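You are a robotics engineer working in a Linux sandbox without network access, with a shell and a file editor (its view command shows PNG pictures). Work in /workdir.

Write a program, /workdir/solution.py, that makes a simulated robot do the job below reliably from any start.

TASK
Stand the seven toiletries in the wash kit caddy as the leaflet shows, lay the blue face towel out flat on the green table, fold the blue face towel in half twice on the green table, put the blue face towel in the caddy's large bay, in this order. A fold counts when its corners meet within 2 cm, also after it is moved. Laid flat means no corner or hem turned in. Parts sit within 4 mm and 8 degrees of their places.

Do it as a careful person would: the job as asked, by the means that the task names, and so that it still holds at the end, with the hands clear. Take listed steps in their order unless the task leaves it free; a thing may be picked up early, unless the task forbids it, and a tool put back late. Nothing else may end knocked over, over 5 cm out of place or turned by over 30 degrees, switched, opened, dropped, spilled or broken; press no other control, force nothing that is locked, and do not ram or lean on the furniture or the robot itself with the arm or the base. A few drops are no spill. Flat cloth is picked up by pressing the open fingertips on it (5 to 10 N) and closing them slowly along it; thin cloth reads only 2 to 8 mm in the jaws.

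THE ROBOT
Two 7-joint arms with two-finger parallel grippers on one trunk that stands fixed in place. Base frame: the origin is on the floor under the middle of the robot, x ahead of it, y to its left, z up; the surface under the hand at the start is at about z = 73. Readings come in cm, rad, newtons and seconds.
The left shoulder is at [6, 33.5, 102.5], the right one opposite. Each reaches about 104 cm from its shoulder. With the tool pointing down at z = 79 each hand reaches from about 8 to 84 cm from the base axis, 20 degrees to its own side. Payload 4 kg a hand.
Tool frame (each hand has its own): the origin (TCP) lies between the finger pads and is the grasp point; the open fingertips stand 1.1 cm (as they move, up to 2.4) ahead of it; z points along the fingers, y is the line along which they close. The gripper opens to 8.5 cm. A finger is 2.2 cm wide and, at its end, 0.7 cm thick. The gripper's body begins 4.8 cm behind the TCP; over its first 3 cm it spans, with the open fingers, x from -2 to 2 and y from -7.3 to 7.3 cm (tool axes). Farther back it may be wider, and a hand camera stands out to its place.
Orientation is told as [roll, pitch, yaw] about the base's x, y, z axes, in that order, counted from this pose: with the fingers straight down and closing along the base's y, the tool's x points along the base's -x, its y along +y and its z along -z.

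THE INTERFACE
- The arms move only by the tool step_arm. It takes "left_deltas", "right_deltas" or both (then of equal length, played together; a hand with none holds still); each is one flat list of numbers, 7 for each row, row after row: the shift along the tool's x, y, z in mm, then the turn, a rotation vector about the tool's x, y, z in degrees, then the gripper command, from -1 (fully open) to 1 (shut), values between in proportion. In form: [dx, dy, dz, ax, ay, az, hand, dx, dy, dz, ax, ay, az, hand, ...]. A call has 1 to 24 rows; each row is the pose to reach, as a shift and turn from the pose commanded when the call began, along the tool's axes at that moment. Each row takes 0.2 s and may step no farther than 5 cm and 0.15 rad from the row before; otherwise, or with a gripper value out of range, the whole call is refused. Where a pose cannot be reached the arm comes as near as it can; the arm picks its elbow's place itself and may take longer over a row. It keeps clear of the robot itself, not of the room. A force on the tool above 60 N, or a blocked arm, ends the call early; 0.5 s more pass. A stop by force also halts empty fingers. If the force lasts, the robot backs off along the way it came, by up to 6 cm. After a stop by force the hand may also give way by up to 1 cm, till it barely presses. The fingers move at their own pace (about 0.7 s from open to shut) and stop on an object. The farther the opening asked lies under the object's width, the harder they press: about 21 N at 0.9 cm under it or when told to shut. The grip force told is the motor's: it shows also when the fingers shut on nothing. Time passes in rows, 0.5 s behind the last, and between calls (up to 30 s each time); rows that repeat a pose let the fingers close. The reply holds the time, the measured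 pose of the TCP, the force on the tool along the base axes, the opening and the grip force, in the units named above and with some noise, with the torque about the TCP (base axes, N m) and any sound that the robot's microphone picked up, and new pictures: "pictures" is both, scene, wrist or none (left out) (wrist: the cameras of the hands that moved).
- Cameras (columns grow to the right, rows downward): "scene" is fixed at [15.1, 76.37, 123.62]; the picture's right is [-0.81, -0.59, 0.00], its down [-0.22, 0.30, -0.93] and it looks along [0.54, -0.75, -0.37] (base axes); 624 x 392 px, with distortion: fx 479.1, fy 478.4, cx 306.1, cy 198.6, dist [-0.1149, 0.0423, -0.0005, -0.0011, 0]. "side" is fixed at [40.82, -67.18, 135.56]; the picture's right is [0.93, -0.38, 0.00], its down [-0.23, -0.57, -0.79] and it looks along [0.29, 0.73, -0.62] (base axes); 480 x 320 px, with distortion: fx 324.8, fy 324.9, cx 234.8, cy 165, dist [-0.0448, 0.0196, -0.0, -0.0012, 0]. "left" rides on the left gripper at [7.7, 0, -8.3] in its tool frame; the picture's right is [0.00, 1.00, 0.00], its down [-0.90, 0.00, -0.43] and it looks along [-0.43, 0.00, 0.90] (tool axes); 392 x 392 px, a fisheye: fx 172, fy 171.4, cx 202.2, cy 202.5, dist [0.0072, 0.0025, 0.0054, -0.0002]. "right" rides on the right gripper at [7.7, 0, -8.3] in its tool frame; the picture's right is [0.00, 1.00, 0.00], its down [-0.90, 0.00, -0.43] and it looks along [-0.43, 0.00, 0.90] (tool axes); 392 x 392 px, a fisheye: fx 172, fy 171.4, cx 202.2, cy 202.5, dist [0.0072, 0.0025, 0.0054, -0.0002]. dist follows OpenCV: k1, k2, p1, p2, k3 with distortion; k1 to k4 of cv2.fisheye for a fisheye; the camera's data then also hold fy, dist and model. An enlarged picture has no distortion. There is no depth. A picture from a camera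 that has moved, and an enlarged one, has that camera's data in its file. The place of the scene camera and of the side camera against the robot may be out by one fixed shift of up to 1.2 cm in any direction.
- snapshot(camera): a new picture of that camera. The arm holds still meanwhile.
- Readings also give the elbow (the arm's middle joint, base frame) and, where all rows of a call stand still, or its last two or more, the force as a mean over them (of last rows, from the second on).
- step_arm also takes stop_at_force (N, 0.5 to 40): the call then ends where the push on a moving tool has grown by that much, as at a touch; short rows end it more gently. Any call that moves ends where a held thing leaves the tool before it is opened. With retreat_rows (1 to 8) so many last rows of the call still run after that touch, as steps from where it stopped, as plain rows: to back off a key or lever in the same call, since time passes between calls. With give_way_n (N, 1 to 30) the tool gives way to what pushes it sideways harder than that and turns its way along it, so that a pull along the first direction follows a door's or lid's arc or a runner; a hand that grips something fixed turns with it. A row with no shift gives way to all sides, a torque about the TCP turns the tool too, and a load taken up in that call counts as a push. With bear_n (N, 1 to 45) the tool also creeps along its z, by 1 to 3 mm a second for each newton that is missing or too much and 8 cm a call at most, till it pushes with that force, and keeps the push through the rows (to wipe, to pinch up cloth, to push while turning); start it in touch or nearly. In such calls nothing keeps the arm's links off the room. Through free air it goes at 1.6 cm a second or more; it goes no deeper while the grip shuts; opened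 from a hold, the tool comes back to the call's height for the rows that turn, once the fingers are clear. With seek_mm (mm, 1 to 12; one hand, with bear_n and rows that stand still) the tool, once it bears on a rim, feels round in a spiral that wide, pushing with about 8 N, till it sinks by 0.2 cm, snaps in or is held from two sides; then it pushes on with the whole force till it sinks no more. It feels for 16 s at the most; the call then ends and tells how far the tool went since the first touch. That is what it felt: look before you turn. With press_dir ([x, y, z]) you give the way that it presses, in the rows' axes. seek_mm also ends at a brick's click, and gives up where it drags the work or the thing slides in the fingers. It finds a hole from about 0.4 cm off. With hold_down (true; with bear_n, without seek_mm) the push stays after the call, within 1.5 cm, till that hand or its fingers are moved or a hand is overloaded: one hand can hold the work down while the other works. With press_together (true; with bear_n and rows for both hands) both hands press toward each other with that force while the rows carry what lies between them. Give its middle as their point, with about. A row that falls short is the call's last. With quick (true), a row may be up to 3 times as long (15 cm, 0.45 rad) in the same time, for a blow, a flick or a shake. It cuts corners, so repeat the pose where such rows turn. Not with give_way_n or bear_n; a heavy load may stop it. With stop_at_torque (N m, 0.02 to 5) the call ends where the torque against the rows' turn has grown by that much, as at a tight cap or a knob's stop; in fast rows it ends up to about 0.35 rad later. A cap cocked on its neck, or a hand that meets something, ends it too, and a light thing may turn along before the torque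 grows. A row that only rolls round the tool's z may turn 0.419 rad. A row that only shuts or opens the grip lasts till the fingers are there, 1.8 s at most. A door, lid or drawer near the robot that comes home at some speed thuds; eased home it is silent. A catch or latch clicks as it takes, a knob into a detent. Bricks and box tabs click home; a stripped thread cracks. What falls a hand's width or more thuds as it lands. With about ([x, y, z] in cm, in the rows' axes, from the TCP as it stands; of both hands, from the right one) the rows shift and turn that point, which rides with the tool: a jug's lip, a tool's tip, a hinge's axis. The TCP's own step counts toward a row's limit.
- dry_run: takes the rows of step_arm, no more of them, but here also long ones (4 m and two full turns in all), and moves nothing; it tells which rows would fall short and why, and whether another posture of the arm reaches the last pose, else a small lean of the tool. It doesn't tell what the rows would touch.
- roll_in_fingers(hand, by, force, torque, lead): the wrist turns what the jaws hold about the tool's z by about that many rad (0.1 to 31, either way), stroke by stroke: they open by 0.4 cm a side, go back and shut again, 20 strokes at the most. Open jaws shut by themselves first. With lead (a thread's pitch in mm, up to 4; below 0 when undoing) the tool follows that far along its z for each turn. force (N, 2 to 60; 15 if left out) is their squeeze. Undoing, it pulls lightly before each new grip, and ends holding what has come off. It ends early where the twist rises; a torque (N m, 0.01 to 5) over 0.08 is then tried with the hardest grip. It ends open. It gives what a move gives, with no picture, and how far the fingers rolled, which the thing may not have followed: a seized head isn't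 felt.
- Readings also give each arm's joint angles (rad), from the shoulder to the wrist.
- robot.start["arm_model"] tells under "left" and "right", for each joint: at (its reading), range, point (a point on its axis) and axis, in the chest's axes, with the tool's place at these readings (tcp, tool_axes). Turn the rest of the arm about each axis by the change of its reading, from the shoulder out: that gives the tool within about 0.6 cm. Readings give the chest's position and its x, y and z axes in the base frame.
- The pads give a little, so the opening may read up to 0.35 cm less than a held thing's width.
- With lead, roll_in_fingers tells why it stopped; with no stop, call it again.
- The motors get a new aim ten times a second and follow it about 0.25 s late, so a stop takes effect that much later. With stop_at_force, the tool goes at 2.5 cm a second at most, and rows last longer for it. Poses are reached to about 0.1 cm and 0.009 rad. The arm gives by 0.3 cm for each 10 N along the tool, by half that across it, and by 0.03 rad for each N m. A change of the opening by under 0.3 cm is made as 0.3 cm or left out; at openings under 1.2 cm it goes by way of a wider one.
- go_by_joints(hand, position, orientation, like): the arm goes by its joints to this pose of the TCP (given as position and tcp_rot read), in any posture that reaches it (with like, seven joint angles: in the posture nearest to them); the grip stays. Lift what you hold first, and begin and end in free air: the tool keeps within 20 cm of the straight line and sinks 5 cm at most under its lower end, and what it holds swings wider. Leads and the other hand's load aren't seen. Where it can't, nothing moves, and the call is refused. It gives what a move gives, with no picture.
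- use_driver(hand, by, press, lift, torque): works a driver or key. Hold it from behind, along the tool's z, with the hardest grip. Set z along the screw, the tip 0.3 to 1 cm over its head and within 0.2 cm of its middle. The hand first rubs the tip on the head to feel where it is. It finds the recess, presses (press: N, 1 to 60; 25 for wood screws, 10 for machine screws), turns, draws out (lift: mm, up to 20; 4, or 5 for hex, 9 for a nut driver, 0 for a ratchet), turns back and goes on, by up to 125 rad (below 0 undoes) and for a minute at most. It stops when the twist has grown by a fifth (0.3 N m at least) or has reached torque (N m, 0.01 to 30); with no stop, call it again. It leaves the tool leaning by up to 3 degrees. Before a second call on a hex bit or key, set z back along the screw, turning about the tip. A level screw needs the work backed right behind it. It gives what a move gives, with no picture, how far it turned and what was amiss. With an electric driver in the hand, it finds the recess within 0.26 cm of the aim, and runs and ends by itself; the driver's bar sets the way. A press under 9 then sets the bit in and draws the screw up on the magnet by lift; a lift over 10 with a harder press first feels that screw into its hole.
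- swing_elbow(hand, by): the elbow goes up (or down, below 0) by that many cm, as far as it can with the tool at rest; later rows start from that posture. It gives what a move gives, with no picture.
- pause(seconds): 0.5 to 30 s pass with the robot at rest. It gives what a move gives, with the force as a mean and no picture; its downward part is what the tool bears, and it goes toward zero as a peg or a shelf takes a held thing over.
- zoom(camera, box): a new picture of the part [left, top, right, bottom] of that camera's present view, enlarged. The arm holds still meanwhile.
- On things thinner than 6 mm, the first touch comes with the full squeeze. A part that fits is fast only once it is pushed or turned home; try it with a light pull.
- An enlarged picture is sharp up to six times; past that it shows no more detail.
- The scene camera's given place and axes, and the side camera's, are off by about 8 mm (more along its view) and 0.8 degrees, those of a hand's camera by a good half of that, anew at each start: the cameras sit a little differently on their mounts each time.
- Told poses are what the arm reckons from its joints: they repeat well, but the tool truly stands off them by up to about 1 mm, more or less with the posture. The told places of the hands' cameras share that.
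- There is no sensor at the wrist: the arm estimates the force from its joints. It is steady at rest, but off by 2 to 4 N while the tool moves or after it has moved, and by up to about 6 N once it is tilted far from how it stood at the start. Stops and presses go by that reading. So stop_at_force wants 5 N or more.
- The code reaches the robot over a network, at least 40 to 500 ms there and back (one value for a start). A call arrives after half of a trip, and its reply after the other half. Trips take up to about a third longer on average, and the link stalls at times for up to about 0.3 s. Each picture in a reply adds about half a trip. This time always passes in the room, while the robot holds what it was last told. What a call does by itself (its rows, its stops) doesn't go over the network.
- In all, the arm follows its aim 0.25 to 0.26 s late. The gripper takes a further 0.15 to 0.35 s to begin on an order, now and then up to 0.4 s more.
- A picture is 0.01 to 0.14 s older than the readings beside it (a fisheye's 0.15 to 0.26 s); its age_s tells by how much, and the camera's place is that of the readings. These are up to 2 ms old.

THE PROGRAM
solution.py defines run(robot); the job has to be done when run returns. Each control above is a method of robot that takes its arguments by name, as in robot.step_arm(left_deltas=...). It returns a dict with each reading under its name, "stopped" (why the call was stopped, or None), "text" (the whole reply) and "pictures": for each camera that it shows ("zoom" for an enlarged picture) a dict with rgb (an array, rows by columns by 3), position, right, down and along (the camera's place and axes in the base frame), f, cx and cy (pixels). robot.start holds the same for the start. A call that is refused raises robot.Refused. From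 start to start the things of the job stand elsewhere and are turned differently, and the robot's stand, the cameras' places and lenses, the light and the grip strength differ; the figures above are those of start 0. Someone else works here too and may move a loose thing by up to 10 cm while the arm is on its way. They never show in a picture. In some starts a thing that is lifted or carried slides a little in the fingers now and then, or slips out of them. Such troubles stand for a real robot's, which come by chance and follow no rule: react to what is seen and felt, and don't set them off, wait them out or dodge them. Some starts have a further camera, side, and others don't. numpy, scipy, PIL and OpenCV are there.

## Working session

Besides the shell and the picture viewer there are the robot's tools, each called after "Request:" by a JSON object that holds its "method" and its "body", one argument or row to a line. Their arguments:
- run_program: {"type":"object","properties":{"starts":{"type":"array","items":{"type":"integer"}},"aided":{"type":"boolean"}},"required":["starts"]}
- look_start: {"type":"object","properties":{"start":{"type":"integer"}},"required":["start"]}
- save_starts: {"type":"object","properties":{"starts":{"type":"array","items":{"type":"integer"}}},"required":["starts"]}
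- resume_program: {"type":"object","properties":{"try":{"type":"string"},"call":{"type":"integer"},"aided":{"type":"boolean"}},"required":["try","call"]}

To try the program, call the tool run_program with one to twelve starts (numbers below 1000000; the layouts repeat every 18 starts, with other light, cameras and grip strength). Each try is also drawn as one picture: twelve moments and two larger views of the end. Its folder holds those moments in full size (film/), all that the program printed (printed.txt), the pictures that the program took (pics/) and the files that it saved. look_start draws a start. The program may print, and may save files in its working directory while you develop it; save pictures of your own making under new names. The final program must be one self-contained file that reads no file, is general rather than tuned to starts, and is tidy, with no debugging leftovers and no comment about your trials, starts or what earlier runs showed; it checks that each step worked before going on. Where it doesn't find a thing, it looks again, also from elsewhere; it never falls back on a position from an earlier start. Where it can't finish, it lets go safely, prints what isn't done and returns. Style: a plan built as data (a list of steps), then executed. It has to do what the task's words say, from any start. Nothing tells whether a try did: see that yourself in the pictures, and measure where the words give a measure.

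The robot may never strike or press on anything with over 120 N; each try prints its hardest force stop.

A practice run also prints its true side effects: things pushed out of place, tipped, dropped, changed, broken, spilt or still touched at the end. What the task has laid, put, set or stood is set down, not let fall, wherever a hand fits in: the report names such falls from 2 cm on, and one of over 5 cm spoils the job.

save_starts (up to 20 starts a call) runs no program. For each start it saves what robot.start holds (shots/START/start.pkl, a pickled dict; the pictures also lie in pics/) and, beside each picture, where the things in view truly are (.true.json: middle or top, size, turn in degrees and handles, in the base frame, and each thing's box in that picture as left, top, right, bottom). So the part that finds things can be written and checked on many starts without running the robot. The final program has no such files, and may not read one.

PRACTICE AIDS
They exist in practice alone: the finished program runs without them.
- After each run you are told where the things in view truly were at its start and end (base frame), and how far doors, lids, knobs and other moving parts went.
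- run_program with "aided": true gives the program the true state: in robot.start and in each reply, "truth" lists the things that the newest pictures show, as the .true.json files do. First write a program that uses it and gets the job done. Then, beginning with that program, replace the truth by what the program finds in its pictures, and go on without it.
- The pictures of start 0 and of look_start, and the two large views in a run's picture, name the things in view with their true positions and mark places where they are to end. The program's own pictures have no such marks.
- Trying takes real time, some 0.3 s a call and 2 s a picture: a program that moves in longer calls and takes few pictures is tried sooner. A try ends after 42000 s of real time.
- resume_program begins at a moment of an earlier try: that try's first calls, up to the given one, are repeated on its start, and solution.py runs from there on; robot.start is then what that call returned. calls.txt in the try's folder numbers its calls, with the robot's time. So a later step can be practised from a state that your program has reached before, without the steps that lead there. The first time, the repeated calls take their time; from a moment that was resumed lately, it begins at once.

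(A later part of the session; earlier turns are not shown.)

```bash
cd /workdir && ls dev && wc -l dev/p*.py dev/e6.py dev/dbg.py && cat dev/p1_core.py
```

```text
a.png
cv.py
dbg.py
e1.py
e2.py
e3.py
e4.py
e5.py
e6.py
e7.py
err007.pkl
lg.sh
lib0.py
m0.png
m1.png
mk.sh
mm.py
mont.py
off.py
p1_core.py
p2_edges.py
p3_things.py
p4_toiletries.py
p5_towel.py
pk.py
pv.py
summ.py
t1.py
t10.py
t11.py
t12.py
t13.py
t14.py
t15.py
t2.py
t3.py
t4.py
t5.py
t6.py
t7.py
t8.py
t9.py
ts.py
tv.py
tw.sh
  368 dev/p1_core.py
   98 dev/p2_edges.py
  279 dev/p3_things.py
  376 dev/p4_toiletries.py
  372 dev/p5_towel.py
   18 dev/pk.py
   11 dev/pv.py
   37 dev/e6.py
   71 dev/dbg.py
 1630 total
"""Stand seven toiletries in the wash kit caddy, then lay out, fold and stow the face towel.

Lengths are in cm and angles in rad, in the base frame. A pose is [x, y, z, lean x, lean y, yaw]:
the tool points down, is turned by yaw, and is then leaned by the rotation vector (lean x, lean y).
"""
import itertools

import cv2
import numpy as np
from scipy import ndimage
from scipy.optimize import least_squares
from scipy.spatial.transform import Rotation

HANDS = ("left", "right")
SIDE = {"left": 1.0, "right": -1.0}
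DOWN = np.diag([-1.0, 1.0, -1.0])
UP = np.array([0.0, 0.0, 1.0])
OPEN = 8.5
WRIST_BEHIND_TCP = 31.0
WRIST_REACH = (26.6, 70.5)
ROW_TURN = 0.13


class Trouble(Exception):
    """A step did not work."""


# ---------------------------------------------------------------- geometry

def unit(v):
    v = np.asarray(v, float)
    return v / (np.linalg.norm(v) + 1e-12)


def heading(angle):
    return np.array([np.cos(angle), np.sin(angle)])


def angle_of(v):
    return float(np.arctan2(v[1], v[0]))


def left_of(v):
    return np.array([-v[1], v[0]])


def wrapped(angle, period=2 * np.pi):
    return (angle + period / 2) % period - period / 2


def turned(vector):
    return Rotation.from_rotvec(vector).as_matrix()


def make_pose(xy, z, yaw=0.0, lean=(0.0, 0.0)):
    return np.array([xy[0], xy[1], z, lean[0], lean[1], yaw], float)


def lean_toward(direction, angle):
    """The lean that swings the fingertips toward a level direction."""
    return -left_of(direction) * angle


def axes_of(pose):
    return turned([pose[3], pose[4], 0.0]) @ turned([0.0, 0.0, pose[5]]) @ DOWN


def pose_of(position, axes, near_yaw):
    back = -axes[:, 2]
    hinge = np.cross(UP, back)
    lean = unit(hinge) * np.arctan2(np.linalg.norm(hinge), back[2])
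    flat = turned(-lean) @ axes @ DOWN
    yaw = near_yaw + wrapped(np.arctan2(flat[1, 0], flat[0, 0]) - near_yaw)
    return np.array([*position, lean[0], lean[1], yaw])


def shifted(pose, shift):
    pose = np.array(pose, float)
    pose[:len(shift)] += shift
    return pose


def raised(pose, by):
    return shifted(pose, [0.0, 0.0, by])


def tip_length(opening):
    """How far the fingertips stand ahead of the TCP."""
    return float(np.interp(opening, [0, 2, 4, 5, 6, 8.5], [2.42, 2.42, 2.27, 2.12, 1.9, 1.1]))


def tips_at(pose, opening=0.0):
    """The TCP pose that puts the fingertips where the given pose is."""
    return shifted(pose, -axes_of(pose)[:, 2] * tip_length(opening))


def tips_of(pose, opening=0.0):
    return shifted(pose, axes_of(pose)[:, 2] * tip_length(opening))


# ---------------------------------------------------------------- cameras

class View:
    """One picture with its camera; `error` is the mount's shift and turn in camera axes."""

    def __init__(self, picture, error=np.zeros(6)):
        self.picture = picture
        self.rgb = picture.get("rgb")
        axes = np.column_stack([picture["right"], picture["down"], picture["along"]])
        self.place = np.asarray(picture["position"], float) + axes @ error[:3]
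        self.axes = axes @ turned(error[3:])
        self.focal = np.array([picture["f"], picture.get("fy", picture["f"])])
        self.middle = np.array([picture["cx"], picture["cy"]])

    def project(self, points):
        local = (np.asarray(points, float) - self.place) @ self.axes
        model, k = self.picture.get("model"), self.picture.get("dist")
        if model == "fisheye":
            radius = np.hypot(local[..., 0], local[..., 1]) + 1e-9
            angle = np.arctan2(radius, local[..., 2])
            scale = angle * np.polyval([k[3], k[2], k[1], k[0], 1.0], angle ** 2) / radius
        else:
            scale = 1.0 / np.maximum(local[..., 2], 1e-3)
            if model == "radial":
                square = np.minimum((local[..., :2] ** 2).sum(-1) * scale ** 2, 2.0)
                scale = scale * (1 + k[0] * square + k[1] * square ** 2)
        return local[..., :2] * scale[..., None] * self.focal + self.middle

    def shows(self, pixels, margin=1.0):
        size = np.array(self.rgb.shape[1::-1])
        return ((pixels >= margin) & (pixels <= size - 1 - margin)).all(-1)

    def hides(self, bodies, points):
        """Which points lie behind one of the bodies, each given by points round it."""
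        mask = np.zeros(self.rgb.shape[:2], np.uint8)
        for body in bodies:
            body = body[(body - self.place) @ self.axes[:, 2] > 1.0]
            if len(body):
                cv2.fillConvexPoly(mask, cv2.convexHull(np.int32(self.project(body))), 1)
        return self.sample(self.project(points), cv2.dilate(mask, np.ones((7, 7)))) > 0

    def sample(self, pixels, image=None):
        """Interpolated values of the picture, or of an image made from it."""
        image = self.rgb if image is None else image
        flat = np.clip(pixels, -9, 9999).astype(np.float32).reshape(-1, 2)
        count = len(flat)
        flat = np.resize(flat, (-(-count // 2048), 2048, 2))
        values = cv2.remap(image.astype(np.float32), flat, None, cv2.INTER_LINEAR,
                           borderMode=cv2.BORDER_REPLICATE)
        return values.reshape(-1, *image.shape[2:])[:count].reshape(pixels.shape[:-1] + image.shape[2:])


# ---------------------------------------------------------------- the robot

class Arm:
    """The kinematic model of one arm, and what is known of its state."""

    def __init__(self, hand, start):
        model = start["arm_model"][hand]
        chest, origin = np.array(start["chest axes"]).T, np.array(start["chest position"])
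        self.hand, self.side = hand, SIDE[hand]
        self.home = np.array(model["at"])
        self.limits = np.array(model["range"])
        self.points = np.array(model["point"]) @ chest.T + origin
        self.hinges = np.array(model["axis"]) @ chest.T
        self.tcp = chest @ model["tcp"] + origin
        self.tool = chest @ np.array(model["tool_axes"]).T
        self.shoulder = self.points[1]
        self.pose = np.zeros(6)
        self.read(start)
        self.asked = self.opening if self.opening > 8.0 else 0.0

    def read(self, reply):
        name = self.hand + "_"
        self.joints = np.array(reply[name + "joint angles"])
        self.opening = reply[name + "grip_width"]
        self.force = np.array(reply[name + "contact_force"])
        self.axes = Rotation.from_euler("xyz", reply[name + "tcp_rot"]).as_matrix() @ DOWN
        position = reply[name + "position"]
        self.pose = pose_of(position, self.axes,
                            self.bearing(position) + self.side * (np.pi - self.joints[6]))

    def bearing(self, place):
        return angle_of(np.asarray(place[:2]) - self.shoulder[:2])

    def last_joint(self, pose):
        """About where the wrist's last joint stands at a pose."""
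        return np.pi - self.side * (pose[5] - self.bearing(pose))

    def unwound(self, pose, near=None, slack=0.3):
        """The same pose with the full turn of yaw that the wrist can take."""
        near = self.pose[5] if near is None else near
        options = [shifted(pose, [0, 0, 0, 0, 0, 2 * np.pi * k]) for k in range(-3, 4)]
        return min((p for p in options if abs(self.last_joint(p)) <= np.pi + slack),
                   key=lambda p: abs(p[5] - near))

    def stretch(self, pose):
        """How far the wrist would have to go out beyond its reach (above 0) or in (below 0)."""
        distance = np.linalg.norm(pose[:3] - WRIST_BEHIND_TCP * axes_of(pose)[:, 2] - self.shoulder)
        return distance - np.clip(distance, *WRIST_REACH)

    def in_reach(self, pose, level=False):
        """The pose, leaned as little as the reach needs; level keeps both fingertips equally high."""
        direction = heading(self.bearing(pose)) * np.sign(self.stretch(pose))
        if level:
            direction = heading(pose[5]) * np.sign(heading(pose[5]) @ direction)
        for angle in np.arange(0.0, 0.8, 0.03):
            leaned = shifted(pose, [0, 0, 0, *lean_toward(direction, angle)])
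            if self.stretch(leaned) == 0:
                break
        return leaned

    def forward(self, joints):
        """The joints' places, the TCP and the tool's axes at the given joint angles."""
        axes, origin, places = np.eye(3), np.zeros(3), []
        turns = Rotation.from_rotvec(self.hinges * (joints - self.home)[:, None]).as_matrix()
        for turn, point in zip(turns, self.points):
            places.append(axes @ point + origin)
            origin = origin + axes @ (point - turn @ point)
            axes = axes @ turn
        return np.array(places), axes @ self.tcp + origin, axes @ self.tool

    def posture(self, pose):
        """Joint angles for a pose, with the elbow high and a little outward."""
        axes, bearing = axes_of(pose), self.bearing(pose)
        outward = np.append(left_of(heading(bearing)) * self.side, 0.0)

        def misfit(joints):
            places, tcp, tool = self.forward(joints)
            return np.r_[tcp - pose[:3], 30 * Rotation.from_matrix(tool.T @ axes).as_rotvec(),
                         0.01 * ((places[3] - self.shoulder) @ outward - 4.0),
                         0.5 * max(0.0, abs(joints[6]) - 2.5)]

        guess = np.array([-self.side * bearing, 0.7, 0.0, 1.3, 0.0, 1.1,
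                          np.clip(self.last_joint(pose), -2.6, 2.6)])
        low, high = self.limits[:, 0] + 0.05, self.limits[:, 1] - 0.05
        return least_squares(misfit, np.clip(guess, low, high), bounds=(low, high), max_nfev=40).x


class Body:
    """Moves the arms and takes pictures."""

    def __init__(self, robot):
        self.robot = robot
        self.arms = {hand: Arm(hand, robot.start) for hand in HANDS}
        self.camera_error = {hand: np.zeros(6) for hand in HANDS}
        self.lens, self.mount, self.at_rest = {}, {}, True
        for hand, arm in self.arms.items():
            picture = robot.start["pictures"][hand]
            view = View(picture)
            self.lens[hand] = picture
            self.mount[hand] = (arm.axes.T @ (view.place - arm.pose[:3]), arm.axes.T @ view.axes)

    def read(self, reply):
        for arm in self.arms.values():
            arm.read(reply)
        self.at_rest = False
        return reply

    def rest(self, seconds=0.5):
        if not self.at_rest:
            self.read(self.robot.pause(seconds=seconds))
            self.at_rest = True

    def play(self, rows, **options):
        """Plays rows (pose and opening) for one or both hands; returns why it stopped, or None."""
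        count, done = len(next(iter(rows.values()))), 0
        while done < count:
            take = min(24, count - done)
            while take > 1 and any(abs(path[done + take - 1][5] - self.arms[hand].pose[5]) > 2.8
                                   for hand, path in rows.items()):
                take -= 1
            deltas = {}
            for hand, path in rows.items():
                arm, numbers = self.arms[hand], []
                for row in path[done:done + take]:
                    numbers += [*(10 * arm.axes.T @ (row[:3] - arm.pose[:3])),
                                *Rotation.from_matrix(arm.axes.T @ axes_of(row)).as_rotvec(degrees=True),
                                np.clip(1 - 2 * row[6] / OPEN, -1, 1)]
                deltas[hand + "_deltas"] = [float(number) for number in numbers]
            try:
                stopped = self.read(self.robot.step_arm(**deltas, **options))["stopped"]
            except self.robot.Refused as refusal:
                return f"refused: {refusal}"
            done += take
            for hand, path in rows.items():
                self.arms[hand].asked = path[done - 1][6]
            if stopped:
                return stopped
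        return None

    def follow(self, legs, opening=None, step=4.0, rows=1, **options):
        """Straight legs through each hand's poses, at most `step` a row and at least `rows` a leg."""
        legs = {hand: np.atleast_2d(poses) for hand, poses in legs.items()}
        here = {hand: np.append(self.arms[hand].pose, self.arms[hand].asked) for hand in legs}
        paths = {hand: [] for hand in legs}
        for index in range(len(next(iter(legs.values())))):
            there = {hand: np.append(poses[index], here[hand][6] if opening is None else opening)
                     for hand, poses in legs.items()}
            ways = [there[hand] - here[hand] for hand in legs]
            count = int(np.ceil(max(rows, *(np.linalg.norm(way[:3]) / step for way in ways),
                                    *(np.linalg.norm(way[3:6]) / ROW_TURN for way in ways))))
            for hand in legs:
                paths[hand] += list(np.linspace(here[hand], there[hand], count + 1)[1:])
            here = there
        return self.play(paths, **options)

    def miss(self, hand, pose):
        """How far a hand is from a pose, with a turn counted at a hand's length."""
        arm = self.arms[hand]
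        turn = Rotation.from_matrix(arm.axes.T @ axes_of(pose)).magnitude()
        return float(np.linalg.norm(arm.pose[:3] - pose[:3]) + 10 * turn)

    def move(self, legs, opening=None, step=4.0, rows=1, within=1.0):
        """Like follow, but the hands have to arrive."""
        stopped = self.follow(legs, opening, step, rows)
        ends = {hand: np.atleast_2d(poses)[-1] for hand, poses in legs.items()}
        if not stopped and max(self.miss(hand, end) for hand, end in ends.items()) > within:
            stopped = self.follow(ends, opening, step=min(step, 2.0))
        if stopped or max(self.miss(hand, end) for hand, end in ends.items()) > within:
            raise Trouble(stopped or "a hand did not reach its place")

    def grip(self, hands, opening, rows=1):
        return self.follow({hand: self.arms[hand].pose for hand in hands}, opening, rows=rows)

    def swing(self, hand, pose):
        """Goes by the joints, through free air, and ends in a roomy posture."""
        arm = self.arms[hand]
        orientation = Rotation.from_matrix(axes_of(pose) @ DOWN).as_euler("xyz")
        try:
            self.read(self.robot.go_by_joints(
                hand=hand, position=[float(v) for v in pose[:3]],
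                orientation=[float(v) for v in orientation], like=[float(v) for v in arm.posture(pose)]))
        except self.robot.Refused:
            pass
        if self.miss(hand, pose) > 0.5 or abs(arm.pose[5] - pose[5]) > 1.0:
            self.move({hand: pose})

    def camera(self, hand, pose=None):
        """The hand's camera, at the present or another pose, without a picture."""
        pose = self.arms[hand].pose if pose is None else pose
        offset, axes = self.mount[hand]
        right, down, along = (axes_of(pose) @ axes).T
        return View(dict(self.lens[hand], position=pose[:3] + axes_of(pose) @ offset,
                         right=right, down=down, along=along), self.camera_error[hand])

    def camera_over(self, hand, place, yaw, lean=(0.0, 0.0)):
        """The pose that puts the hand's camera at a place."""
        pose = make_pose(place, place[2], yaw, lean)
        return shifted(pose, -axes_of(pose) @ self.mount[hand][0])

    def look(self, hand, points):
        """An enlarged picture from the hand's camera that holds the given points."""
        self.rest()
        camera = self.camera(hand)
        pixels = camera.project(np.reshape(points, (-1, 3)))
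        size = np.array(camera.rgb.shape[1::-1])
        low, high = np.clip(pixels.min(0), 30, size - 70), np.clip(pixels.max(0), 70, size - 30)
        middle, half = (low + high) / 2, np.maximum((high - low) / 2, 20)
        box = np.r_[np.maximum(middle - half, 0), np.minimum(middle + half, size)]
        reply = self.robot.zoom(camera=hand, box=[int(round(v)) for v in box])
        return View(reply["pictures"]["zoom"], self.camera_error[hand])


def block(middle, half):
    """The eight corners of an upright box."""
    signs = np.array([[x, y, z] for x in (-1, 1) for y in (-1, 1) for z in (-1, 1)])
    return np.asarray(middle, float) + signs * np.asarray(half, float)
```

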